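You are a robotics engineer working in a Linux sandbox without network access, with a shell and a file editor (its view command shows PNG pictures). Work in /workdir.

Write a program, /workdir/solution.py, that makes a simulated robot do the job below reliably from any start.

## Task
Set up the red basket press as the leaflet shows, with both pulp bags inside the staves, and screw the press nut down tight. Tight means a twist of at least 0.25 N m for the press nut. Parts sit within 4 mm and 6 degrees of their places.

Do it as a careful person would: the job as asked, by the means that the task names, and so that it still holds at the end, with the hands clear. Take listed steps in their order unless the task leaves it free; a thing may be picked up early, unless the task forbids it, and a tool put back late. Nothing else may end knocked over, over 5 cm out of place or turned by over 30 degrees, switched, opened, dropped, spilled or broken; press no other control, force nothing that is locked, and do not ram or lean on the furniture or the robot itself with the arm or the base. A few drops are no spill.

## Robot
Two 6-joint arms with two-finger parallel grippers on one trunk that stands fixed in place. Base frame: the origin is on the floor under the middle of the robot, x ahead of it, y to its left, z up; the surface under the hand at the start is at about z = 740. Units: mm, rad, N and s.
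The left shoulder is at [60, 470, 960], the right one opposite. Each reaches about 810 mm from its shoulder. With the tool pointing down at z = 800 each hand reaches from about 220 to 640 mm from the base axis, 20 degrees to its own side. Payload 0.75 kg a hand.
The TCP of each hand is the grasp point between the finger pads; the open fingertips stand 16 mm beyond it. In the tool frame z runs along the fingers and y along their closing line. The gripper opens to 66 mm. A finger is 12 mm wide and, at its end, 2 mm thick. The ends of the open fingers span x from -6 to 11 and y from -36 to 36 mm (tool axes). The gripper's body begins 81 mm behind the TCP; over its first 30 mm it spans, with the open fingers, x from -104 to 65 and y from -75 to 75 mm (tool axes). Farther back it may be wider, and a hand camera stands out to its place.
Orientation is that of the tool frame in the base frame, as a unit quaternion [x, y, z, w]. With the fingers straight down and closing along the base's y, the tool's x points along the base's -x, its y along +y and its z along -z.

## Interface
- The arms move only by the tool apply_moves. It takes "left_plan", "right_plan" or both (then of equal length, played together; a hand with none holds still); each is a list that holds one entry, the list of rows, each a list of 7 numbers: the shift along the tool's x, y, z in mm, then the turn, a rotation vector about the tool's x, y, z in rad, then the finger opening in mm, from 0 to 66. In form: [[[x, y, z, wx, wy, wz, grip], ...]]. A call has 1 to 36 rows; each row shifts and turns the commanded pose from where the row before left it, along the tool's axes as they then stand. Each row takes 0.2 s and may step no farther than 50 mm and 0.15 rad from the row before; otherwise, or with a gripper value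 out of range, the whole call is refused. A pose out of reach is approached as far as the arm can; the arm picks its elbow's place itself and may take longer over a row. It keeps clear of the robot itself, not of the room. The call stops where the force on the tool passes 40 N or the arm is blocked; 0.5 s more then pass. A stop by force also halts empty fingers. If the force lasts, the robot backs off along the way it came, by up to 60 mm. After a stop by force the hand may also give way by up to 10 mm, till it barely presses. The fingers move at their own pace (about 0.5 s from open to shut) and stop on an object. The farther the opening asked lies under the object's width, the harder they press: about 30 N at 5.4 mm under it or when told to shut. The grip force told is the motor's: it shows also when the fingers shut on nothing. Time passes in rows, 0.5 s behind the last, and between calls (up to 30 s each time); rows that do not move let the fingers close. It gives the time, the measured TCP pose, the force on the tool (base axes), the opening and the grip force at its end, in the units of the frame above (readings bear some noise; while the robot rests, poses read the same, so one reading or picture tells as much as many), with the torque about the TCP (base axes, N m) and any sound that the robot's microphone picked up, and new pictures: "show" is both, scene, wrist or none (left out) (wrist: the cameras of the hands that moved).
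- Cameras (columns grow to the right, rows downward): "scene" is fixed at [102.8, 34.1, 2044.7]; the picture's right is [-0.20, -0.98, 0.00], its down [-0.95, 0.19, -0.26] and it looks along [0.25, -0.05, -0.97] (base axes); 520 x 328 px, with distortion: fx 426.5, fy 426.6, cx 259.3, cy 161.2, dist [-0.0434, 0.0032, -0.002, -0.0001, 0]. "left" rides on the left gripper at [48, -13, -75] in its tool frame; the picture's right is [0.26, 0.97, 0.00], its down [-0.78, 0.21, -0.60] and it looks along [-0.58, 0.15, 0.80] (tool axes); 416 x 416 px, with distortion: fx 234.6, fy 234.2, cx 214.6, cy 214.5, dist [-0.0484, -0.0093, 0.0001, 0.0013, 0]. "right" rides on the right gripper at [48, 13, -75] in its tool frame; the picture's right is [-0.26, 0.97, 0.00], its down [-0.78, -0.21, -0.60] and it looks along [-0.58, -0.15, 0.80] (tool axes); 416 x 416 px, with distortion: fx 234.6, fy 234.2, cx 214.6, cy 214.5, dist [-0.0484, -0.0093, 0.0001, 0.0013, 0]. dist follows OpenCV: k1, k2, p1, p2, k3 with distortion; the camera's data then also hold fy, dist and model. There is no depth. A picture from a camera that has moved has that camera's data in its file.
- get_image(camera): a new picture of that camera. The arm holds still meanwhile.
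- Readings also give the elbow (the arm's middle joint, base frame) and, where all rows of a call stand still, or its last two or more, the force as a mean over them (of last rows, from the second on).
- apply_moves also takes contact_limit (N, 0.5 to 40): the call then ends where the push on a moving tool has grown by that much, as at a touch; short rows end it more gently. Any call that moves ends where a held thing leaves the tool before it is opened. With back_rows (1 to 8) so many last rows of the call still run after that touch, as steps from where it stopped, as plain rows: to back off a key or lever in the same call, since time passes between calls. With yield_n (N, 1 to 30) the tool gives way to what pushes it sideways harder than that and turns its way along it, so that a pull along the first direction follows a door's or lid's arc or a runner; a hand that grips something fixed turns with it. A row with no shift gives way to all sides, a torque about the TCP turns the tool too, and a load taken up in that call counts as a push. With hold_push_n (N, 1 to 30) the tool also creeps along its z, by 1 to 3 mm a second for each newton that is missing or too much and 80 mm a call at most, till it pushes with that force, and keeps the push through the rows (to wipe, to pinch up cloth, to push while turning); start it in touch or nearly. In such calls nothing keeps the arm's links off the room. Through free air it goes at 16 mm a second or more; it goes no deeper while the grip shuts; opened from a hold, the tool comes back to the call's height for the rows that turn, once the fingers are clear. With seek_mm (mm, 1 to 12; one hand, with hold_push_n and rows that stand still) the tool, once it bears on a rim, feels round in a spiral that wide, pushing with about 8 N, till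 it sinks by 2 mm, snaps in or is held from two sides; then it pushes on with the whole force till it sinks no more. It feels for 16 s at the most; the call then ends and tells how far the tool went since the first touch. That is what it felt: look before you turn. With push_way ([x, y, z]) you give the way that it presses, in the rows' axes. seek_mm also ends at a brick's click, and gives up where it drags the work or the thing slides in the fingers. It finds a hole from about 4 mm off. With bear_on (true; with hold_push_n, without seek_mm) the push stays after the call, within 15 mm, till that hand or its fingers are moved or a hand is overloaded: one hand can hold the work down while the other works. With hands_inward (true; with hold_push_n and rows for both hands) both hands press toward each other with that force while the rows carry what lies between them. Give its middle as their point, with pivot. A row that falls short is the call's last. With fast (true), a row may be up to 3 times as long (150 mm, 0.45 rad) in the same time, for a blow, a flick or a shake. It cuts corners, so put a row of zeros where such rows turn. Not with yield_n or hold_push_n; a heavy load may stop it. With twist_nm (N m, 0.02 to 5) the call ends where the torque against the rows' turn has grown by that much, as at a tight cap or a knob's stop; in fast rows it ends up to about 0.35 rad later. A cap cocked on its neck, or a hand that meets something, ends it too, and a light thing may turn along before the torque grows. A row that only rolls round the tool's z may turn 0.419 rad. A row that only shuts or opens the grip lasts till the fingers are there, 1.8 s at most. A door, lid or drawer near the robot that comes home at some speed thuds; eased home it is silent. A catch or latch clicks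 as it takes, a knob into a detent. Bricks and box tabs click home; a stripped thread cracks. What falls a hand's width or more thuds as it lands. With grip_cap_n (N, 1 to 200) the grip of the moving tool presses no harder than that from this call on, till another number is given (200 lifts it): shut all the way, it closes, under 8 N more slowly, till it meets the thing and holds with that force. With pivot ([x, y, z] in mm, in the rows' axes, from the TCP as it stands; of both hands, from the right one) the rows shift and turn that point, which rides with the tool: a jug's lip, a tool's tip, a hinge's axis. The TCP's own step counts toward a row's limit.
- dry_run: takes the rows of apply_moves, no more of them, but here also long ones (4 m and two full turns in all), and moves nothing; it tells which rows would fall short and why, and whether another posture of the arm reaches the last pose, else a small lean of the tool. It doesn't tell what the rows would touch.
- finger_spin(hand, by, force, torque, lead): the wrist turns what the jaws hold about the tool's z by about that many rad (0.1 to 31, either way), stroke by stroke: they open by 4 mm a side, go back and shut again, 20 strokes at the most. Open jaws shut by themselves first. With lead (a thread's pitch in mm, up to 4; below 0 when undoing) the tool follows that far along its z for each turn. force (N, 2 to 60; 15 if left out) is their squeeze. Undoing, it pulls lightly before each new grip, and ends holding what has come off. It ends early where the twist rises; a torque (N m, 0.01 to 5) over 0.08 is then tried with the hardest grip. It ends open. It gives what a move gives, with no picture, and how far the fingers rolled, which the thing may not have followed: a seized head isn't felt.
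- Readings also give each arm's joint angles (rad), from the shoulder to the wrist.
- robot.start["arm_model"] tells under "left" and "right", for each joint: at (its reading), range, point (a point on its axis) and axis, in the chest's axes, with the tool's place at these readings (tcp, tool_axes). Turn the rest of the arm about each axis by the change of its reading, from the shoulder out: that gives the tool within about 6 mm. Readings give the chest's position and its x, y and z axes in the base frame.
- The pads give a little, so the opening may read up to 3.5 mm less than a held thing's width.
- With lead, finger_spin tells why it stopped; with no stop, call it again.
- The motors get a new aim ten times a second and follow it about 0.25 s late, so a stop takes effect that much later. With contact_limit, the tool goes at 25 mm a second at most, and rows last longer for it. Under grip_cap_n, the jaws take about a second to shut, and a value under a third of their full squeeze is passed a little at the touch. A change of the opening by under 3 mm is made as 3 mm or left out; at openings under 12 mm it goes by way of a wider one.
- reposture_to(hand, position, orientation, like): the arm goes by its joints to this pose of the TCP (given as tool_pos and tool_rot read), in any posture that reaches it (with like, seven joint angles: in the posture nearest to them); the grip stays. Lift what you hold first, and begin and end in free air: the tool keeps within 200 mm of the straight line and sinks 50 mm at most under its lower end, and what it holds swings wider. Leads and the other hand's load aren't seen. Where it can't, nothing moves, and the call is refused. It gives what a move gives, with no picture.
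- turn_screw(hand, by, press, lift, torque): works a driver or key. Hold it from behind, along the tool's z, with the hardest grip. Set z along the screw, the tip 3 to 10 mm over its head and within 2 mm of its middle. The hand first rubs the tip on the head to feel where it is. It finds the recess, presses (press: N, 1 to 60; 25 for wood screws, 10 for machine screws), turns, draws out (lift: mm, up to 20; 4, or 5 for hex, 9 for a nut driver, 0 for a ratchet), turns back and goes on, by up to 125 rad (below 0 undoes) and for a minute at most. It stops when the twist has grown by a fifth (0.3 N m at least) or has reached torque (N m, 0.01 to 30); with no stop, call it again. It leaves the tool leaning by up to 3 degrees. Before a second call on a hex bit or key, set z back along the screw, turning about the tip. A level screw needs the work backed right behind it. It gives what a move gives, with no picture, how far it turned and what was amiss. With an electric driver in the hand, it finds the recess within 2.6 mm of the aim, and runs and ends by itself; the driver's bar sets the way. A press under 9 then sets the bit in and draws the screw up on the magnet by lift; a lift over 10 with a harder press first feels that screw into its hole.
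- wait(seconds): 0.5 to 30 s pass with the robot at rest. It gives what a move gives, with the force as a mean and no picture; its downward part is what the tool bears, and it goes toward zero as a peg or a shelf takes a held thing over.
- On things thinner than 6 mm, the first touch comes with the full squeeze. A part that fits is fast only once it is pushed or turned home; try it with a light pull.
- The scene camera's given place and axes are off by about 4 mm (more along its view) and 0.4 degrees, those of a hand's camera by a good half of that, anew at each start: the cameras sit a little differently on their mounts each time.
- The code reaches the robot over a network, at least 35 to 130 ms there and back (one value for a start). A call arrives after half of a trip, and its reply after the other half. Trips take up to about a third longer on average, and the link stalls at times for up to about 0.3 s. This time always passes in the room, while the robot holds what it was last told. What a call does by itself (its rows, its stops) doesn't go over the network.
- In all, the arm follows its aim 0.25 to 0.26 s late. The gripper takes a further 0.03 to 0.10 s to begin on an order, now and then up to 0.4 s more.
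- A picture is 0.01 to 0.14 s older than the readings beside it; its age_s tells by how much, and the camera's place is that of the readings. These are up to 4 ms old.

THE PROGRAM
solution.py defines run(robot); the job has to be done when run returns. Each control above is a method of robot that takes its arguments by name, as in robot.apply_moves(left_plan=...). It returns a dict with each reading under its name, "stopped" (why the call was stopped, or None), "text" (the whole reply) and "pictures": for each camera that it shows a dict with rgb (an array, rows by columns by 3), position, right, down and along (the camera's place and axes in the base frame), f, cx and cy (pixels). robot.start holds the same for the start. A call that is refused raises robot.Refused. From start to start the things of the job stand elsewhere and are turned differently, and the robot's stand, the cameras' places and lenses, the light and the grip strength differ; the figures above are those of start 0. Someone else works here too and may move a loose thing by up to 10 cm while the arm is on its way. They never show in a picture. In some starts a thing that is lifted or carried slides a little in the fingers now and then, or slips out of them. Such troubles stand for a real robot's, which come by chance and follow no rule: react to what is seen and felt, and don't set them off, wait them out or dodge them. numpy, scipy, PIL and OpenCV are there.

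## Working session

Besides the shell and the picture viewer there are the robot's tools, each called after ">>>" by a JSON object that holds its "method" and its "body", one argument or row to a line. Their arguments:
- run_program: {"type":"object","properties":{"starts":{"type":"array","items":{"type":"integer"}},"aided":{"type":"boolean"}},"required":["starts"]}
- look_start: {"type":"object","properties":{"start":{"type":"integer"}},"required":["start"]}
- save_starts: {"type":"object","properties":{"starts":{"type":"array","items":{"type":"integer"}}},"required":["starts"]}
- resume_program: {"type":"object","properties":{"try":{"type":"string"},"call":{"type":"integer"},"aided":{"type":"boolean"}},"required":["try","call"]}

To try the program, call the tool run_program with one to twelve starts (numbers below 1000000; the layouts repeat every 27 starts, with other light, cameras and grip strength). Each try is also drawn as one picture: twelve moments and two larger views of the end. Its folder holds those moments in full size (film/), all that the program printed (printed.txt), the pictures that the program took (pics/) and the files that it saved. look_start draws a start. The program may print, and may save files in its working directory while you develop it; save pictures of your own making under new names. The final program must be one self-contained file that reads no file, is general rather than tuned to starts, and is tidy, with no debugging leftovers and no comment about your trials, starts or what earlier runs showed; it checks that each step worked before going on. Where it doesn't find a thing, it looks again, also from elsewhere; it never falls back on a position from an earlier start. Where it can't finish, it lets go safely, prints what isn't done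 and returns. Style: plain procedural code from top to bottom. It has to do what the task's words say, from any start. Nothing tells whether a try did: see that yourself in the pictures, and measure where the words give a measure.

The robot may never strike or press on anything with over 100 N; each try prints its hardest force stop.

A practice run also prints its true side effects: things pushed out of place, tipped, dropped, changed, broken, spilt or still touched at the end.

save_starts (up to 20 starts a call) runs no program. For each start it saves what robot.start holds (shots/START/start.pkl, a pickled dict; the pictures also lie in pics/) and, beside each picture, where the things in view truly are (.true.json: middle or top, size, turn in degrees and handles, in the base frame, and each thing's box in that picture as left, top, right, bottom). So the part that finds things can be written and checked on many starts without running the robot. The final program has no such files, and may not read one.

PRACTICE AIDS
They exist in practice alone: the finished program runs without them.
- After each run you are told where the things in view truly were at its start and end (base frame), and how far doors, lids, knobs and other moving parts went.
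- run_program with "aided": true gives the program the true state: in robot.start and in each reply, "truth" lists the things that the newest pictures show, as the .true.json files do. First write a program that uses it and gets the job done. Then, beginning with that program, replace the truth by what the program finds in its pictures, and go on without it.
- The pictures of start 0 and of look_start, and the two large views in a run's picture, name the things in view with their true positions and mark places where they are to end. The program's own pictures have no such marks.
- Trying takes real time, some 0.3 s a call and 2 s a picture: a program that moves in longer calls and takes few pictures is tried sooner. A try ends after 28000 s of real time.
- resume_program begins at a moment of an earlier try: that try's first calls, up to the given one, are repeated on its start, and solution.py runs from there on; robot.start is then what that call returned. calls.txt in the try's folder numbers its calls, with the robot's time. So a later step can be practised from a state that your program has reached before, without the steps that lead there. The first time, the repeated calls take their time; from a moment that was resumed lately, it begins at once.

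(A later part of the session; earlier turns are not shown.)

```bash
cd /workdir && cat dev/src/1_geometry.py dev/src/2_models.py
```

```text
"""Sets up the basket press: bags, staves, hoop, plate, block, washer and nut.

Every part has a mesh. The meshes are fitted to the edges in the pictures, and one Kalman filter keeps
the poses of the parts together with the errors of the arms and of the cameras. Grips and paths are
chosen against that model, and each step is checked by sight or touch before the next one begins.
Units: mm, rad, N. Poses are 4 x 4 matrices; twists are (shift, turn) in the moving frame.
"""
from contextlib import suppress
from itertools import cycle, islice

import cv2
import numpy as np
from scipy.linalg import block_diag
from scipy.sparse.csgraph import dijkstra
from scipy.spatial.distance import cdist
from scipy.spatial.transform import Rotation

PI = np.pi
DEG = PI / 180
TABLE = 740.0
HANDS = ('left', 'right')
OTHER = {'left': 'right', 'right': 'left'}
RANDOM = np.random.default_rng(0)
norm = np.linalg.norm


class Trouble(Exception):
    """A step did not go as it should."""


def require(condition, complaint):
    if not condition:
        raise Trouble(complaint)


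# ---------------------------------------------------------------- poses

def shift(x=0.0, y=0.0, z=0.0):
    p = np.stack(np.broadcast_arrays(x, y, z), -1)
    T = np.tile(np.eye(4), p.shape[:-1] + (1, 1))
    T[..., :3, 3] = p
    return T


def spin(axis, angle):
    """A turn about 'x', 'y' or 'z'."""
    i, j = {'x': (1, 2), 'y': (2, 0), 'z': (0, 1)}[axis]
    T = np.tile(np.eye(4), np.shape(angle) + (1, 1))
    T[..., i, i] = T[..., j, j] = np.cos(angle)
    T[..., j, i] = np.sin(angle)
    T[..., i, j] = -np.sin(angle)
    return T


def pose(rotation, position):
    T = np.eye(4)
    T[:3, :3], T[:3, 3] = rotation, position
    return T


def inverse(T):
    return np.linalg.inv(T)


def apply(T, points):
    """Points (n x 3) moved by one pose, or by each of many."""
    return np.asarray(points, float) @ np.swapaxes(T[..., :3, :3], -1, -2) + (T[:3, 3] if T.ndim == 2 else T[..., None, :3, 3])


def from_twist(v):
    return pose(Rotation.from_rotvec(v[3:]).as_matrix(), v[:3])


def to_twist(T):
    return np.r_[T[:3, 3], Rotation.from_matrix(T[:3, :3]).as_rotvec()]


def adjoint(T):
    R = T[:3, :3]
    return np.block([[R, np.cross(T[:3, 3], R.T).T], [np.zeros((3, 3)), R]])


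def unit(v):
    return v / (norm(v, axis=-1, keepdims=True) + 1e-12)


def yaw_of(T):
    return np.arctan2(T[1, 0], T[0, 0])


def wrap(angle, period=2 * PI):
    return (angle + period / 2) % period - period / 2


def pointing(heading, tilt):
    """The tool pointing down, its fingers leaning by tilt toward heading and closing across it."""
    return spin('z', heading) @ spin('y', PI - np.asarray(tilt))


def combinations(*values):
    return [a.ravel() for a in np.meshgrid(*values, indexing='ij')]


# ---------------------------------------------------------------- the arms

SHOULDER = {'left': np.array([60.0, 470, 960]), 'right': np.array([60.0, -470, 960])}
AXES = 'zyyzyz'
LINKS = np.array([[0, 0, 0], [59.55, 0, 300], [0, 0, 200], [0, 0, 100], [0, 0, 104.75], [0, 0, 95.0]])
UPPER_ARM, FOREARM, WRIST = np.hypot(59.55, 300), 300.0, 199.75
CROOK = np.arctan2(59.55, 300)
LOWEST = np.array([-2.9, -1.5, CROOK + 0.2, -2.6, 0.28, -2.93])
HIGHEST = np.array([2.9, 1.205, 2.75, 2.6, 2.1, 2.93])


def link_poses(hand, q):
    """The frames of the six joints and of the TCP."""
    T, frames = shift(*SHOULDER[hand]), []
    for j in range(6):
        frames.append(T @ spin(AXES[j], q[..., j]))
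        T = frames[-1] @ shift(*LINKS[j])
    return frames + [T]


def forward(hand, q):
    return link_poses(hand, q)[-1]


def jacobian(hand, q):
    """The TCP's twist for a turn of each joint."""
    frames = link_poses(hand, q)
    back = inverse(frames[-1])
    return np.stack([adjoint(back @ F)[:, 3 + 'xyz'.index(a)] for F, a in zip(frames, AXES)], 1)


def solve_joints(hand, T, least_bend=0.0):
    """Joint angles for TCP poses, with the wrist bent downward; out of reach the elbow has its least bend."""
    w = T[..., :3, 3] - WRIST * T[..., :3, 2] - SHOULDER[hand]
    waist = np.arctan2(w[..., 1], w[..., 0])
    bend = np.arccos(np.clip(((w * w).sum(-1) - UPPER_ARM ** 2 - FOREARM ** 2) / (2 * UPPER_ARM * FOREARM), -1, np.cos(least_bend)))
    shoulder = (np.arctan2(np.hypot(w[..., 0], w[..., 1]), w[..., 2]) - CROOK
                - np.arctan2(FOREARM * np.sin(bend), UPPER_ARM + FOREARM * np.cos(bend)))
    M = spin('y', -shoulder - bend - CROOK) @ spin('z', -waist) @ T
    return np.stack([waist, shoulder, bend + CROOK, np.arctan2(M[..., 1, 2], M[..., 0, 2]),
                     np.arccos(np.clip(M[..., 2, 2], -1, 1)), np.arctan2(M[..., 2, 1], -M[..., 2, 0])], -1)


def joint_room(q):
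    """How far the joints stay inside their usable ranges."""
    return np.minimum(q - LOWEST, HIGHEST - q).min(-1)


# ---------------------------------------------------------------- meshes

def loft(loops):
    """Quads between closed loops that run anticlockwise, up the outside and in over the top."""
    a = np.array(loops, float)
    b = np.roll(a, -1, 1)
    return np.stack([a[:-1], b[:-1], b[1:], a[1:]], 2).reshape(-1, 4, 3)


def level(outline, z):
    return np.c_[outline, np.full(len(outline), z)]


def circle(r, n, phase=0.0):
    a = np.arange(n) * 2 * PI / n + phase
    return r * np.c_[np.cos(a), np.sin(a)]


def rectangle(x0, x1, y0, y1):
    return np.array([[x1, y1], [x0, y1], [x0, y0], [x1, y0]], float)


def lathe(profile, n=32, phase=0.0):
    return loft([level(circle(r, n, phase), z) for r, z in profile])


def prism(outline, z0, z1):
    middle = outline * 0 + outline.mean(0)
    return loft([level(middle, z0), level(outline, z0), level(outline, z1), level(middle, z1)])


def box(x0, x1, y0, y1, z0, z1):
    return prism(rectangle(x0, x1, y0, y1), z0, z1)


def around(quads, n):
    return np.concatenate([apply(spin('z', 2 * PI * i / n), quads) for i in range(n)])


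def normals(quads):
    return unit(np.cross(quads[:, 2] - quads[:, 0], quads[:, 3] - quads[:, 1]))


def mesh(*pieces):
    """Faces and edges from pieces: (quads, colours of tops and sides, how far their edges are trusted)."""
    quads = np.concatenate([p[0] for p in pieces])
    colours = np.concatenate([np.tile(np.array(p[1], float), (len(p[0]), 1, 1)) for p in pieces])
    trust = np.concatenate([np.full(len(p[0]), p[2]) for p in pieces])
    shared = {}
    for face, corners in enumerate(np.round(quads + 1e-4, 2)):
        for k in range(4):
            a, b = tuple(corners[k]), tuple(corners[(k + 1) % 4])
            if a != b:
                shared.setdefault((min(a, b), max(a, b)), []).append(face)
    ends = np.array(list(shared))
    faces = np.array([(f[0], f[-1]) for f in shared.values()])
    sides = normals(quads)[faces]
    flat = np.where(faces[:, 0] == faces[:, 1], 0, (sides[:, 0] * sides[:, 1]).sum(1))
    keep = (flat < 0.9999) & (trust[faces].max(1) > 0)
    return dict(quads=quads, colours=colours, ends=ends[keep], sides=sides[keep], sharp=flat[keep] < 0.75,
                trust=trust[faces].max(1)[keep])


def faces_at(shape, T):
    """The faces of a mesh at a pose, with their colours in the light from above."""
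    quads, top, side = apply(T, shape['quads']), shape['colours'][:, 0], shape['colours'][:, 1]
    return quads, side + (top - side) * np.maximum(normals(quads)[:, 2:], 0)


def merged(placed):
    """One mesh from (mesh, pose) pairs."""
    moved = [dict(m, quads=apply(T, m['quads']), ends=apply(T, m['ends']), sides=m['sides'] @ T[:3, :3].T) for m, T in placed]
    return {key: np.concatenate([m[key] for m in moved]) for key in moved[0]}


def slab(x0, x1, y0, y1, z0, z1, inner=-1e3, outer=1e3, lean=0.0):
    """A solid for clearance checks: a box, cut to the ring between two radii and leant about y."""
    return np.array([x0, y0, z0]), np.array([x1, y1, z1]), inner, outer, lean


def ring(inner, outer, z0, z1):
    return slab(-1e3, 1e3, -1e3, 1e3, z0, z1, inner or -1e3, outer)


def surface_points(quads, spacing):
    """Points on the quads, about that far apart."""
    points = []
    for a, b, c, d in quads:
        u, v = combinations(*[np.linspace(0, 1, int(max(norm(p - q), norm(r - s)) / spacing * 1.5) + 2)
                              for p, q, r, s in ((a, b, d, c), (a, d, b, c))])
        points.append(np.c_[(1 - u) * (1 - v), u * (1 - v), u * v, (1 - u) * v] @ np.array([a, b, c, d]))
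    points = np.concatenate(points)
    points = points[np.argsort(-norm(points - points.mean(0), axis=1))]
    return points[np.unique(np.round(points / spacing), axis=0, return_index=True)[1]]


# ---------------------------------------------------------------- the parts of the press

WOOD, BLACK = (150, 118, 85), (38, 38, 45)
RED, DULL_RED, BRIGHT_RED = ((165, 90, 82), (84, 19, 12)), ((108, 55, 51),) * 2, ((175, 88, 76), (115, 45, 30))
OAK, PINE, WALNUT = ((222, 156, 92), (134, 81, 22)), ((240, 190, 133), (175, 130, 78)), ((81, 48, 27), (61, 30, 7))
IRON, BRASS, STEEL = ((86, 80, 78), (38, 25, 16)), ((252, 178, 55), (152, 100, 27)), ((200, 188, 178),) * 2
CLOTH, VARNISH = ((245, 218, 172), (195, 170, 140)), ((130, 88, 68), (66, 36, 9))
PAPER, HOLE, SEAM = ((232, 215, 199),) * 2, ((48, 13, 9),) * 2, ((165, 130, 90),) * 2
FLOOR, RIM, SOCKET_RADIUS, SPINDLE_TOP = 30.0, 56.0, 56.3, 191.5
STAVE_LENGTH, BAG_HEIGHT, LEAFLET_LEAN = 110.0, 70.0, 0.497
RACK_SLOTS = shift(*combinations(66 * np.arange(-1.5, 2), 50.0 * np.arange(-1, 2), [8.0]))


def base_mesh():
    corner, t = 1 / np.cos(PI / 12), np.tan(PI / 12)
    cell = np.array([[65.6, 65.6 * t], [47.8, 47.8 * t], [47.8, -47.8 * t], [65.6, -65.6 * t]])
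    socket = rectangle(SOCKET_RADIUS - 5.45, SOCKET_RADIUS + 5.45, -11, 11)
    return mesh((lathe([(96.2, 28.5), (96.2, 46)], 48), RED, 0.15), (lathe([(96.2, 46), (92.7, 46)], 48), RED, 0.6),
                (lathe([(92.7, 46), (92.7, 23.5)], 48), RED, 0.15), (lathe([(92.7, 23.5), (0, 23.5)], 48), DULL_RED, 0),
                (lathe([(65.6 * corner, 23.5), (65.6 * corner, RIM)], 12, PI / 12), RED, 0.15),
                (lathe([(47.8 * corner, RIM), (47.8 * corner, 23.5)], 12, PI / 12), RED, 0),
                (around(loft([level(cell, RIM), level(socket, RIM)]), 12), RED, 1),
                (around(loft([level(socket, RIM), level(socket, FLOOR)]), 12), HOLE, 0),
                (box(-4.4, 4.4, -47.8, 47.8, FLOOR, 42), RED, 0),
                (lathe([(5.7, 42), (5.7, SPINDLE_TOP), (0, SPINDLE_TOP)], 24), STEEL, 0.3),
                (around(lathe([(6, 4), (6, 7), (0, 7)], 6) + [117, 0, 0], 3), STEEL, 0.1),
                (around(lathe([(14, 0), (14, 4), (0, 4)], 8) + [117, 0, 0], 3), DULL_RED, 0))


def bag_mesh():
    a = np.linspace(-1, 1, 17) * np.arccos(8.5 / 45.4)
    outline = 45.4 * np.c_[np.cos(a), np.sin(a)] - [26.7, 0]
    foot = [(0, 0), (0.8, 0), (0.95, 2.5), (0.95, 4.5), (1, 12)]
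    loops = [level(outline * size + [26.7, 0], z) for size, z in foot + [(size, BAG_HEIGHT - z) for size, z in foot[::-1]]]
    return mesh(*[(loft(loops[a:b + 1]), colours, 0.5) for a, b, colours in
                  ((0, 2, CLOTH), (2, 3, SEAM), (3, 6, CLOTH), (6, 7, SEAM), (7, 9, CLOTH))])


def stave_mesh():
    def outline(x, y, bevel):
        half = np.array([[x, y - bevel], [x - bevel, y], [bevel - x, y], [-x, y - bevel]])
        return np.r_[half, -half]
    end, full = outline(4, 9.5, 0.3), outline(5, 10.5, 1)
    return mesh((loft([level(0 * end, 0), level(end, 0), level(full, 1.5), level(full, STAVE_LENGTH - 1.5),
                       level(end, STAVE_LENGTH), level(0 * end, STAVE_LENGTH)]), OAK, 1))


def bore(r, height, colours=HOLE):
    return lathe([(r, height), (r, 0)], 24), colours, 1


def nut_mesh():
    ball = lathe([(6.8 * np.sin(t), -6.8 * np.cos(t)) for t in np.linspace(0, PI, 7)], 12) + [23.5, 0, 0]
    neck = apply(spin('y', PI / 2), lathe([(5, 13), (5, 23.5)], 10))
    return mesh((lathe([(6.5, 0), (14, 0), (14, 22), (6.5, 22)], 24), BRIGHT_RED, 1), bore(6.5, 22),
                (around(np.concatenate([ball, neck]) + [0, 0, 13.7], 4), BRIGHT_RED, 1))


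# For each kind: its mesh, its solids and the turn about z that leaves it the same (0: any).
KINDS = {
    'base': (base_mesh(), [ring(0, 96, 0, FLOOR), ring(92, 96, 0, 46), ring(47.5, 67, 0, RIM), ring(0, 6, 0, SPINDLE_TOP),
                           slab(-4.5, 4.5, -48, 48, 0, 42), ring(0, 131, 0, 9), slab(-120, -90, -6, 6, 20, 40)], 2 * PI),
    'bag': (bag_mesh(), [slab(8.2, 46, -46, 46, 0, BAG_HEIGHT, outer=45.2)], 2 * PI),
    'stave': (stave_mesh(), [slab(-5, 5, -10.5, 10.5, 0, STAVE_LENGTH)], PI),
    'hoop': (mesh((lathe([(68, 0), (68, 22), (53.6, 22), (53.6, 19)], 48), IRON, 1),
                  (lathe([(53.6, 19), (64, 19), (64, 0), (68, 0)], 48), IRON, 0)),
             [ring(64, 68, 0, 22), ring(53.6, 68, 19, 22)], 0),
    'plate': (mesh((lathe([(6.7, 0), (45, 0), (45, 14), (20, 14), (20, 50), (6.7, 50)], 36), PINE, 1), bore(6.7, 50, WALNUT)),
              [ring(0, 45, 0, 14), ring(0, 20, 0, 50)], 0),
    'block': (mesh((box(-18, 18, -45, 45, 0, 24), VARNISH, 1), (lathe([(6.8, 24.05), (0, 24.05)], 20), HOLE, 1),
                   (lathe([(0, -0.05), (6.8, -0.05)], 20), HOLE, 1)),
              [slab(-18, 18, -45, 45, 0, 24)], PI),
    'washer': (mesh((lathe([(6.5, 0), (17, 0), (17, 6), (6.5, 6)]), BRASS, 1), bore(6.5, 6, WALNUT)),
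               [ring(0, 17, 0, 6)], 0),
    'stand': (mesh((box(-20, 20, -20, 20, 0, 6), WALNUT, 1), (lathe([(9, 6), (9, 16), (0, 16)], 12), WALNUT, 0)),
              [ring(0, 28, 0, 6), ring(0, 9, 0, 16)], PI / 2),
    'nut': (nut_mesh(), [ring(0, 14, 0, 22), slab(-31, 31, -6, 6, 7, 20.5, inner=19), slab(-6, 6, -31, 31, 7, 20.5, inner=19)], PI / 2),
    'rack': (mesh((box(-114.5, 114.5, -77.5, 77.5, 0, 8), WALNUT, 0.2),
                  *[(box(x - 15.5, x + 15.5, -77.5, 77.5, 8, 30), WALNUT, 0.2) for x in 66 * np.arange(-1.5, 2)]),
             [slab(-115, 115, -78, 78, 0, 30)], PI),
    'leaflet': (mesh((apply(spin('y', LEAFLET_LEAN), box(0, 2, -210, 210, 0, 304)), PAPER, 0.3)),
                [slab(0, 6, -212, 212, 0, 306, lean=LEAFLET_LEAN), slab(0, 185, -212, 212, 0, 4)], 2 * PI),
}
KINDS = {kind: dict(zip(('mesh', 'solids', 'period'), entry)) for kind, entry in KINDS.items()}
for entry in KINDS.values():
    corners = entry['mesh']['quads'].reshape(-1, 3)
    entry['middle'] = (corners.min(0) + corners.max(0)) / 2
    entry['radius'] = norm(corners - entry['middle'], axis=1).max()
    low, high = corners.min(0), corners.max(0)
    entry['marks'] = np.c_[tuple(combinations(*np.c_[low, high][:2] * 0.7, [0, 6, min(high[2], 45)]))]


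# ---------------------------------------------------------------- the shape of the hands

# Cross-sections of a finger: z, x from, x to, and y from, y to beyond half the opening.
FINGER = np.array([[-81, -24, 22, 7, 30], [-67, -26, 24, 7, 28], [-59, -32, 28, 7, 27], [-51, -28, 31, 6, 27],
                   [-39, -22.5, 24, 5, 24], [-8, -8.5, 17, 2, 11], [16, 1.5, 12, 0, 2.5]])
PAD = np.array([5.0, 0, 7])
FINGER_SKIN = loft([level(rectangle(*s[1:]), s[0]) for s in FINGER])
FINGER_POINTS = np.r_[surface_points(FINGER_SKIN[:16], 10), surface_points(FINGER_SKIN[16:], 6.5)]
HAND_BALLS = np.array([[x, y, -97, 19] for x in (-14, 8) for y in np.linspace(-58, 58, 6)]
                      + [[-50, 0, -110, 20], [-80, -9, -112, 26], [-80, 9, -112, 26], [0, 0, -135, 38], [0, 0, -170, 34],
                         [0, 0, -200, 34], [30, 0, -100, 14]], float)
CAMERA_BALL = {'left': [53, -14, -83, 17], 'right': [53, 14, -83, 17]}


def hand_balls(hand, gap):
    """Centres (in the tool frame, for one opening or many) and radii of balls that cover the hand."""
    finger = level(FINGER_POINTS, 0)
    balls = np.r_[finger, finger * [1, -1, 1, 1], HAND_BALLS, [CAMERA_BALL[hand]]]
    side = np.r_[np.repeat([0.5, -0.5], len(finger)), np.zeros(len(HAND_BALLS) + 1)]
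    return balls[:, :3] + np.multiply.outer(gap, side)[..., None] * [0, 1, 0], balls[:, 3]


def hand_quads(gap):
    """What a hand hides from a camera, a little oversize."""
    sections = FINGER + [0, -1.2, 1.2, -1.2, 1.2] + np.r_[np.zeros((6, 5)), [[1.5, 0, 0, 0, 0]]]
    fingers = [loft([level(rectangle(x0, x1, *sorted((side * (gap / 2 + y0), side * (gap / 2 + y1)))), z)
                     for z, x0, x1, y0, y1 in sections]) for side in (1, -1)]
    return np.concatenate(fingers + [box(-32, 26, -75, 75, -113, -82), box(-104, -32, -24, 24, -135, -88),
                                     box(-30, 30, -35, 35, -215, -113), box(26, 66, -28, 28, -110, -84)])
```

```bash
cd /workdir && cat dev/src/3_vision.py
```

```text
# ---------------------------------------------------------------- what is believed, and how firmly

# A thing (or camera) has a pose in its parent's frame and six places in the covariance. An arm has twelve:
# the fixed offsets of its joint readings, and a slack that changes as it moves.
THINGS, ARMS, NOW = {}, {}, {}
JOINT_OFFSETS = np.array([1.2, 0.7, 0.7, 3.5, 2, 3.5]) * DEG
JOINT_SLACK = np.array([1, 1, 1.5, 3, 3, 3]) * 1e-3
SWELL = 0.32
CLEAR_EDGE, FAINT_EDGE = 0.12, 0.05


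def frame(name):
    """The pose of a hand, camera or thing, and how its twist depends on the filter's errors."""
    J = np.zeros((6, len(NOW['cov'])))
    if name == 'table':
        return np.eye(4), J
    if name in ARMS:
        arm = ARMS[name]
        q = arm['q'] + arm['offset'] + arm['slack']
        J[:, arm['at']] = np.tile(jacobian(name, q), 2)
        return forward(name, q), J
    thing = THINGS[name]
    T, J = frame(thing['parent'])
    J = adjoint(inverse(thing['T'])) @ J
    J[:, thing['at']] += np.eye(6)
    return T @ thing['T'], J


def where(name):
    if name == 'table':
        return np.eye(4)
    if name in ARMS:
        return forward(name, ARMS[name]['q'] + ARMS[name]['offset'] + ARMS[name]['slack'])
    return where(THINGS[name]['parent']) @ THINGS[name]['T']


def new_places(sd):
    n = len(NOW['cov'])
    NOW['cov'] = np.pad(NOW['cov'], (0, len(sd)))
    NOW['cov'][n:, n:] = np.diag(np.square(sd))
    return slice(n, n + len(sd))


def spread(sd, about=np.eye(4)):
    """The covariance of a thing's twist, from deviations along the axes of a frame on it."""
    A = adjoint(about) * sd
    return A @ A.T


def put(name, parent, T, cov):
    """Believes afresh that the thing has this pose in its parent's frame."""
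    if name not in THINGS:
        THINGS[name] = dict(kind=name.split()[0], at=new_places(np.zeros(6)))
    at = THINGS[name]['at']
    THINGS[name].update(parent=parent, T=T, lost=False)
    NOW['cov'][at, :] = NOW['cov'][:, at] = 0
    NOW['cov'][at, at] = cov


def forget(name):
    THINGS[name]['lost'] = True


def loosen(name, cov):
    at = THINGS[name]['at']
    NOW['cov'][at, at] += cov


def relabel(name, turn):
    """Takes another frame for a part, in which it looks the same."""
    at, A = THINGS[name]['at'], adjoint(inverse(turn))
    THINGS[name]['T'] = THINGS[name]['T'] @ turn
    NOW['cov'][at, :] = A @ NOW['cov'][at, :]
    NOW['cov'][:, at] = NOW['cov'][:, at] @ A.T


def relative(name, to):
    """The pose of a thing in another frame, and how it depends on the filter's errors."""
    (T, J), (To, Jo) = frame(name), frame(to)
    T = inverse(To) @ T
    return T, J - adjoint(inverse(T)) @ Jo


def correct(H, information, pull, noise):
    """The Kalman step for evidence on the twist H x, given as information and gradient."""
    PH = NOW['cov'] @ H.T
    gain = inverse(np.eye(6) + information @ (H @ PH + noise))
    x = PH @ gain @ pull
    cov = NOW['cov'] - PH @ gain @ information @ PH.T
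    NOW['cov'] = (cov + cov.T) / 2
    for arm in ARMS.values():
        arm['offset'] = arm['offset'] + x[arm['at']][:6]
        arm['slack'] = arm['slack'] + x[arm['at']][6:]
    for thing in THINGS.values():
        thing['T'] = thing['T'] @ from_twist(x[thing['at']])


def note_readings(reply):
    """Takes in the readings of a reply; the slack is forgotten as far as the arm has moved."""
    NOW['reply'] = reply
    for hand, arm in ARMS.items():
        q = solve_joints(hand, pose(Rotation.from_quat(reply[hand + '_tool_rot']).as_matrix(), reply[hand + '_tool_pos']))
        kept = np.exp(-np.abs(q - arm['q']).max() / 0.6)
        at = slice(arm['at'].start + 6, arm['at'].stop)
        NOW['cov'][at, :] *= kept
        NOW['cov'][:, at] *= kept
        NOW['cov'][at, at] += np.diag(JOINT_SLACK ** 2 * (1 - kept ** 2))
        arm.update(q=q, slack=arm['slack'] * kept, gap=reply[hand + '_finger_gap'])


def camera_pose(picture):
    u, _, v = np.linalg.svd(np.array([picture['right'], picture['down'], picture['along']]).T)
    return pose(u @ v, picture['position'])


def begin_beliefs(start):
    THINGS.clear()
    NOW.update(cov=np.zeros((0, 0)), lens={})
    for hand in HANDS:
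        ARMS[hand] = dict(at=new_places(np.r_[JOINT_OFFSETS, JOINT_SLACK]), q=np.zeros(6), offset=np.zeros(6), slack=np.zeros(6))
    note_readings(start)
    for name, picture in start['pictures'].items():
        parent = name if name in HANDS else 'table'
        sd = [2.5, 2.5, 4.5, 0.005, 0.005, 0.005] if name in HANDS else [4, 4, 9, 0.008, 0.008, 0.008]
        put('camera ' + name, parent, inverse(where(parent)) @ camera_pose(picture), spread(sd))
        NOW['lens'][name] = dict(picture, rgb=None, size=picture['rgb'].shape[1::-1])


def parts(but=()):
    return [name for name, thing in THINGS.items() if thing['kind'] in KINDS and not thing['lost'] and name not in but]


def kind_of(name):
    return KINDS[name.split()[0]]


def children(name):
    return [child for child in parts() if THINGS[child]['parent'] == name]


def middle_of(name):
    return apply(where(name), kind_of(name)['middle'])


# ---------------------------------------------------------------- pictures and what they should show

def view_of(name, picture):
    """A picture with the camera's pose and the arms as they stand now."""
    rgb = picture['rgb'].astype(np.float32)
    return dict(picture, name=name, rgb=rgb, size=rgb.shape[1::-1], camera=where('camera ' + name), arms=arm_quads(),
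                linear=cv2.GaussianBlur(((rgb + 8) / 263) ** 2.2, (0, 0), 0.5))


def pixels(lens, X):
    """Where points in the camera's frame show in its picture."""
    k1, k2, p1, p2, k3 = lens['dist']
    x, y = X[..., 0] / np.maximum(X[..., 2], 1), X[..., 1] / np.maximum(X[..., 2], 1)
    r2 = np.minimum(x * x + y * y, 2.2)
    g = 1 + r2 * (k1 + r2 * (k2 + r2 * k3))
    return np.stack([lens['f'] * (x * g + 2 * p1 * x * y + p2 * (r2 + 2 * x * x)) + lens['cx'],
                     lens['fy'] * (y * g + p1 * (r2 + 2 * y * y) + 2 * p2 * x * y) + lens['cy']], -1)


def in_picture(lens, uv, border=3):
    return (uv > border).all(-1) & (uv < np.array(lens['size']) - 1 - border).all(-1)


def arm_quads(hands=HANDS):
    quads = []
    for hand in hands:
        arm = ARMS[hand]
        frames = link_poses(hand, arm['q'] + arm['offset'])
        quads += [apply(where(hand), hand_quads(arm['gap'])), apply(frames[0], box(-50, 50, -55, 55, -130, 30)),
                  apply(frames[1], box(-25, 60, -45, 45, -20, 325)), apply(frames[2], box(-30, 30, -45, 45, -25, 310))]
    return np.concatenate(quads)


def backdrop(view, but=()):
    """Faces and colours of the arms and of all known parts."""
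    shapes = [faces_at(kind_of(name)['mesh'], where(name)) for name in parts(but)]
    return [np.concatenate(a) for a in zip((view['arms'], np.tile(BLACK, (len(view['arms']), 1))), *shapes)]


def cast(eye, rays, quads, colours):
    """The distance and the colour that each ray meets."""
    V = quads - eye
    N = normals(quads)
    offset = (N * V[:, 0]).sum(1)
    axis = unit(rays.mean(0))
    centre = V.mean(1)
    width = np.arcsin(np.minimum(norm(V - centre[:, None], axis=2).max(1) / norm(centre, axis=1), 1))
    near = np.arccos(np.clip(unit(centre) @ axis, -1, 1)) < np.arccos(min((rays @ axis).min(), 1)) + width * (1 + (width > 1.5))
    facing = np.flatnonzero((offset < 0) & near)
    distance = np.where(rays[:, 2] < -1e-3, (TABLE - eye[2]) / np.minimum(rays[:, 2], -1e-3), 5e3)
    face = np.full(len(rays), -1)
    walls, r = np.cross(np.roll(V[facing], -1, 1), V[facing]).astype(np.float32), rays.astype(np.float32)
    i, j = np.nonzero((r @ walls[:, 0].T >= 0) & (r @ walls[:, 2].T >= 0))
    hit = ((r[i] * walls[j, 1]).sum(1) >= 0) & ((r[i] * walls[j, 3]).sum(1) >= 0)
    i, j = i[hit], facing[j[hit]]
    far = offset[j] / np.minimum((rays[i] * N[j]).sum(1), -1e-9)
    order = np.argsort(-far)
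    order = order[far[order] < distance[i[order]]]
    distance[i[order]], face[i[order]] = far[order], j[order]
    return distance, np.where(face[:, None] < 0, WOOD, colours[face])


def edge_samples(lens, shape, T, others, most=500, border=3):
    """Points on the edges of a mesh that the camera should see, with the step of colour across each."""
    eye = lens['camera'][:3, 3]
    local_eye = apply(inverse(T), eye)
    a, b = shape['ends'][:, 0], shape['ends'][:, 1]
    front = ((local_eye - a)[:, None] * shape['sides']).sum(2) > 0
    sight = (a + b) / 2 - local_eye
    length = norm(np.cross(b - a, unit(sight)), axis=1) / norm(sight, axis=1) * lens['f']
    length *= np.where(shape['sharp'], front.any(1), front[:, 0] != front[:, 1])
    count = np.diff(np.r_[0, np.floor(np.cumsum(length) / max(2.5, length.sum() / most) + 0.5)]).astype(int)
    e = np.repeat(np.arange(len(a)), count)
    t = (np.arange(len(e)) - np.repeat(np.cumsum(count) - count, count) + 0.5) / count[e]
    points = a[e] + (b - a)[e] * t[:, None]
    seen = inverse(lens['camera']) @ T
    uv = pixels(lens, apply(seen, points))
    ok = in_picture(lens, uv, border) & (apply(seen, points)[:, 2] > 10)
    if ok.sum() < 6:
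        return None
    e, points, uv = e[ok], points[ok], uv[ok]
    along = unit(b - a)[e]
    across = unit(pixels(lens, apply(seen, points + 0.2 * along)) - uv)[:, ::-1] * [-1, 1]
    side = unit(np.cross(points - local_eye, along))
    side *= np.sign(((pixels(lens, apply(seen, points + 0.2 * side)) - uv) * across).sum(1))[:, None]
    rays = np.concatenate([unit(points - local_eye) + side * k / lens['f'] for k in (-0.15, 0.15, -1.3, 1.3)]) @ T[:3, :3].T
    met, colour = cast(eye, unit(rays), *map(np.concatenate, zip(others, faces_at(shape, T))))
    met, colour = met.reshape(4, -1), np.log(colour.reshape(4, -1, 3) + 20)
    step = colour[3] - colour[2]
    ok = ((met[:2].max(0) > norm(points - local_eye, axis=1) * 0.996 - 2.5) & (norm(step, axis=1) > 0.12)
          & (norm(colour[1] - colour[0] - step, axis=1) < 0.4))
    if ok.sum() < 6:
        return None
    points, uv = points[ok], uv[ok]
    moves = np.r_[np.eye(3)[:, None] + 0 * points, np.cross(np.eye(3)[:, None], points)]
    motion = np.moveaxis(pixels(lens, apply(seen, points + 1e-4 * moves)) - uv, 0, 2) / 1e-4
    swell = (pixels(lens, apply(seen, points + 0.1 * unit(shape['sides'][e[ok]].sum(1)))) - uv) / 0.1
    return dict(points=points, uv=uv, across=across[ok], step=unit(step[ok]), trust=shape['trust'][e[ok]], motion=motion,
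                swell=swell, share=ok.sum() / count.sum())


def edge_peaks(view, samples, reach):
    """Offsets and strengths of the strongest edges across each sample."""
    offsets = np.arange(-reach - 0.5, reach + 0.51, 0.5)
    across = samples['across']
    profile = 0
    for k in (-1, 0, 1):
        at = ((samples['uv'] + k * across[:, ::-1] * [1, -1])[:, None] + offsets[:, None] * across[:, None]).astype(np.float32)
        profile = profile + cv2.remap(view['linear'], at[..., 0], at[..., 1], cv2.INTER_CUBIC, borderMode=cv2.BORDER_REPLICATE) / 3
    mean = profile.mean(1, keepdims=True) + 0.02
    slope = (profile[:, 2:] - profile[:, :-2]) / mean / 2.2
    hue = slope - slope.mean(2, keepdims=True)
    strength = np.maximum((slope * samples['step'][:, None]).sum(2), norm(0.3 * slope + 1.3 * hue, axis=2))
    gain = (mean / (cv2.blur(profile, (9, 1))[:, 2:-2] + 0.02)).mean(2)
    a, b, c = strength[:, :-2], strength[:, 1:-1], strength[:, 2:]
    height = np.where((b >= a) & (b > c), b, 0) * gain
    best = np.arange(len(b))[:, None], np.argsort(-height, 1)[:, :4]
    return offsets[2:-2][best[1]] + 0.25 * (a - c)[best] / np.minimum((a - 2 * b + c)[best], -1e-9) * (height[best] > 0), height[best]


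def gradients(view, blur):
    """The relative change of each colour along the columns and rows, with a blank border of 80 px."""
    if blur not in view:
        soft = cv2.GaussianBlur(view['rgb'], (0, 0), blur)
        g = np.stack(np.gradient(soft, axis=(1, 0)), 2) / (cv2.GaussianBlur(soft, (0, 0), 2) + 20)[:, :, None]
        view[blur] = np.pad(g.reshape(g.shape[:2] + (6,)) * np.float32(blur / 0.12), ((80, 80), (80, 80), (0, 0)))
    return view[blur]


def edge_filters(samples, keep):
    return (samples['across'][keep][:, :, None] * samples['step'][keep][:, None]).reshape(-1, 6).astype(np.float32)


def coarse_twist(view, samples, cov):
    """The likeliest twist within the prior, by drawing ever closer round the best draws."""
    keep = slice(None, None, len(samples['uv']) // 150 + 1)
    motion, filters, trust = samples['motion'][keep], edge_filters(samples, keep), samples['trust'][keep]
    values, vectors = np.linalg.eigh(cov)
    root = vectors * np.sqrt(np.maximum(values, 0))
    motion = (motion @ root).astype(np.float32)
    reach = np.sqrt((motion ** 2).sum((1, 2)).mean())
    draws = RANDOM.normal(size=(int(np.clip(150 * reach, 300, 4000)), 6)) * 1.3
    width = min(reach / 3, 4.0)
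    while True:
        G = gradients(view, 2.0 if width > 2 else 1.2)
        at = np.rint(samples['uv'][keep][..., None] + motion @ draws.T.astype(np.float32) + 80).astype(int)
        response = G[np.clip(at[:, 1], 0, G.shape[0] - 1), np.clip(at[:, 0], 0, G.shape[1] - 1)] @ filters[:, :, None]
        score = trust @ np.tanh(np.maximum(response[..., 0], 0)) / trust.sum() - 0.004 * (draws ** 2).sum(1)
        best = draws[np.argsort(-score)[:12]]
        if width < 0.7:
            return root @ best[0]
        flat = motion.reshape(-1, 6)
        steps = np.linalg.cholesky(inverse(flat.T @ flat / len(motion) / (0.6 * width) ** 2 + 2 * np.eye(6)))
        draws = np.r_[best, np.repeat(best, 40, 0) + RANDOM.normal(size=(480, 6)) @ steps.T]
        width *= 0.65


def close_fit(view, shape, T, cov, others, twist, faintest):
    """Draws a mesh from a twist off the pose T onto the nearest edges. Gives the twist, the evidence and the match
    (0 to 1). A seventh unknown lets the mesh swell, so that its apparent thickness says little about its distance.
    On a calm background, edges count in full that are fainter than usual."""
    x, cov, faint = np.r_[twist, 0], block_diag(cov, SWELL ** 2), CLEAR_EDGE
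    for reach, widths in ((5, (2, 1.5, 1.2, 1)), (3, (1, 0.8, 0.7, 0.7))):
        samples = edge_samples(view, shape, T @ from_twist(x[:6]), others, 900)
        if samples is None:
            return None
        offsets, heights = edge_peaks(view, samples, reach)
        J = np.einsum('ni,nij->nj', samples['across'], np.dstack([samples['motion'], samples['swell']]))
        offsets = offsets + (J[:, :6] @ x[:6])[:, None]
        faint = min(faint, max(3 * np.median(heights[:, 1]), faintest)) if reach == 5 else faint
        merit = heights ** 2 / (heights ** 2 + faint ** 2) * np.sqrt(heights / (heights.max(1, keepdims=True) + 1e-9))
        for width in widths:
            like = merit * np.exp(-0.5 * ((offsets - (J @ x)[:, None]) / width) ** 2)
            total = like.sum(1)
            found = total / (total + 0.15)
            weight = found * samples['trust'] / width ** 2 / 3
            information, pull = J.T @ (J * weight[:, None]), J.T @ (weight * (like * offsets).sum(1) / (total + 1e-12))
            scaled = np.linalg.solve(np.eye(7) + information @ cov, pull)
            x = cov @ scaled
    shared = information[:6, 6] / (information[6, 6] + SWELL ** -2)
    trace_edges(samples, found, (like * offsets).sum(1) / (total + 1e-12) - J @ x, x)  #D
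    return dict(twist=x[:6], information=information[:6, :6] - np.outer(shared, information[6, :6]), pull=pull[:6] - shared * pull[6],
                match=np.average(found, weights=samples['trust']), surprise=x @ scaled, count=len(found),
                share=samples['share'], uv=samples['uv'])


def best_fit(fits):
    return max(filter(None, fits), key=lambda fit: fit['match'] - 0.003 * fit['surprise'] - 1.5 / fit['count'], default=None)


def fit_edges(view, shape, T, cov, others, likely=False, faintest=CLEAR_EDGE):
    """Fits a mesh to the picture from the pose T, if that is likely, and from the best of many poses round it."""
    samples = edge_samples(view, shape, T, others)
    if samples is None:
        return None
    wide = np.einsum('nij,jk,nik->n', samples['motion'], cov, samples['motion']).mean() > 1.5 ** 2
    twists = [np.zeros(6)] * int(likely or not wide) + ([coarse_twist(view, samples, cov)] if wide else [])
    return best_fit(close_fit(view, shape, T, cov, others, twist, faintest) for twist in twists)


def shape_of(name):
    """The mesh to look for, and the parts in it: the rack is seen together with its staves."""
    if name != 'rack':
        return kind_of(name)['mesh'], [name]
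    staves = [THINGS[s]['T'] for s in children(name)] if name in THINGS else RACK_SLOTS
    return merged([(KINDS['rack']['mesh'], np.eye(4))] + [(KINDS['stave']['mesh'], T) for T in staves]), [name] + children(name)


def measure(view, name, doubt=0.0):
    """Fits a known part in a picture, allowing it this much further covariance, and changes no belief."""
    camera = 'camera ' + view['name']
    H = relative(name, camera)[1]
    shape, members = shape_of(name)
    noise = spread([0.1, 0.1, 0.1, 0.001, 0.001, 0.001])
    view.update(camera=where(camera), arms=arm_quads())
    fit = fit_edges(view, shape, where(name), H @ NOW['cov'] @ H.T + noise + doubt, backdrop(view, members), True,
                    CLEAR_EDGE if THINGS[name]['parent'] == 'base' else FAINT_EDGE)
    if fit is not None:
        # The bevels of a stave make its turn about its own axis hard to judge.
        bevels = spread([0, 0, 0, 0, 0, 0.1 * (name in STAVES and THINGS[name]['parent'] != 'table')])
        fit.update(name=name, H=H, doubt=doubt, noise=noise + bevels + np.diag((0.04 * fit['twist']) ** 2))
    trace_fit(view, name, fit)  #D
    return fit


def convincing(fit):
    if fit is None:
        return False
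    least = 0.52 if fit['name'].split()[0] in ('stave', 'base', 'rack') or THINGS[fit['name']]['parent'] == 'base' else 0.56
    return fit['count'] >= 20 and fit['match'] > least + 0.1 * (fit['count'] < 40) and fit['surprise'] < 30


def accept(fit):
    loosen(fit['name'], fit['doubt'])
    correct(fit['H'], fit['information'], fit['pull'], fit['noise'])


def observe(view, name, doubt=0.0):
    """Updates the beliefs from the part's edges, if they are where they should be."""
    fit = measure(view, name, doubt)
    if convincing(fit):
        accept(fit)
    return convincing(fit)


def observe_any(view, name, poses, doubt=0.0):
    """Observes a part that may have any of these poses in its parent's frame, the likeliest first."""
    believed, fits = THINGS[name]['T'], []
    for T in poses:
        THINGS[name]['T'] = T
        fit = measure(view, name, doubt)
        fits += [dict(fit, T=T)] if convincing(fit) else []
        if fits and fits[0]['match'] > 0.72:
            break
    THINGS[name]['T'] = best_fit(fits)['T'] if fits else believed
    if fits:
        accept(best_fit(fits))
    return bool(fits)
```

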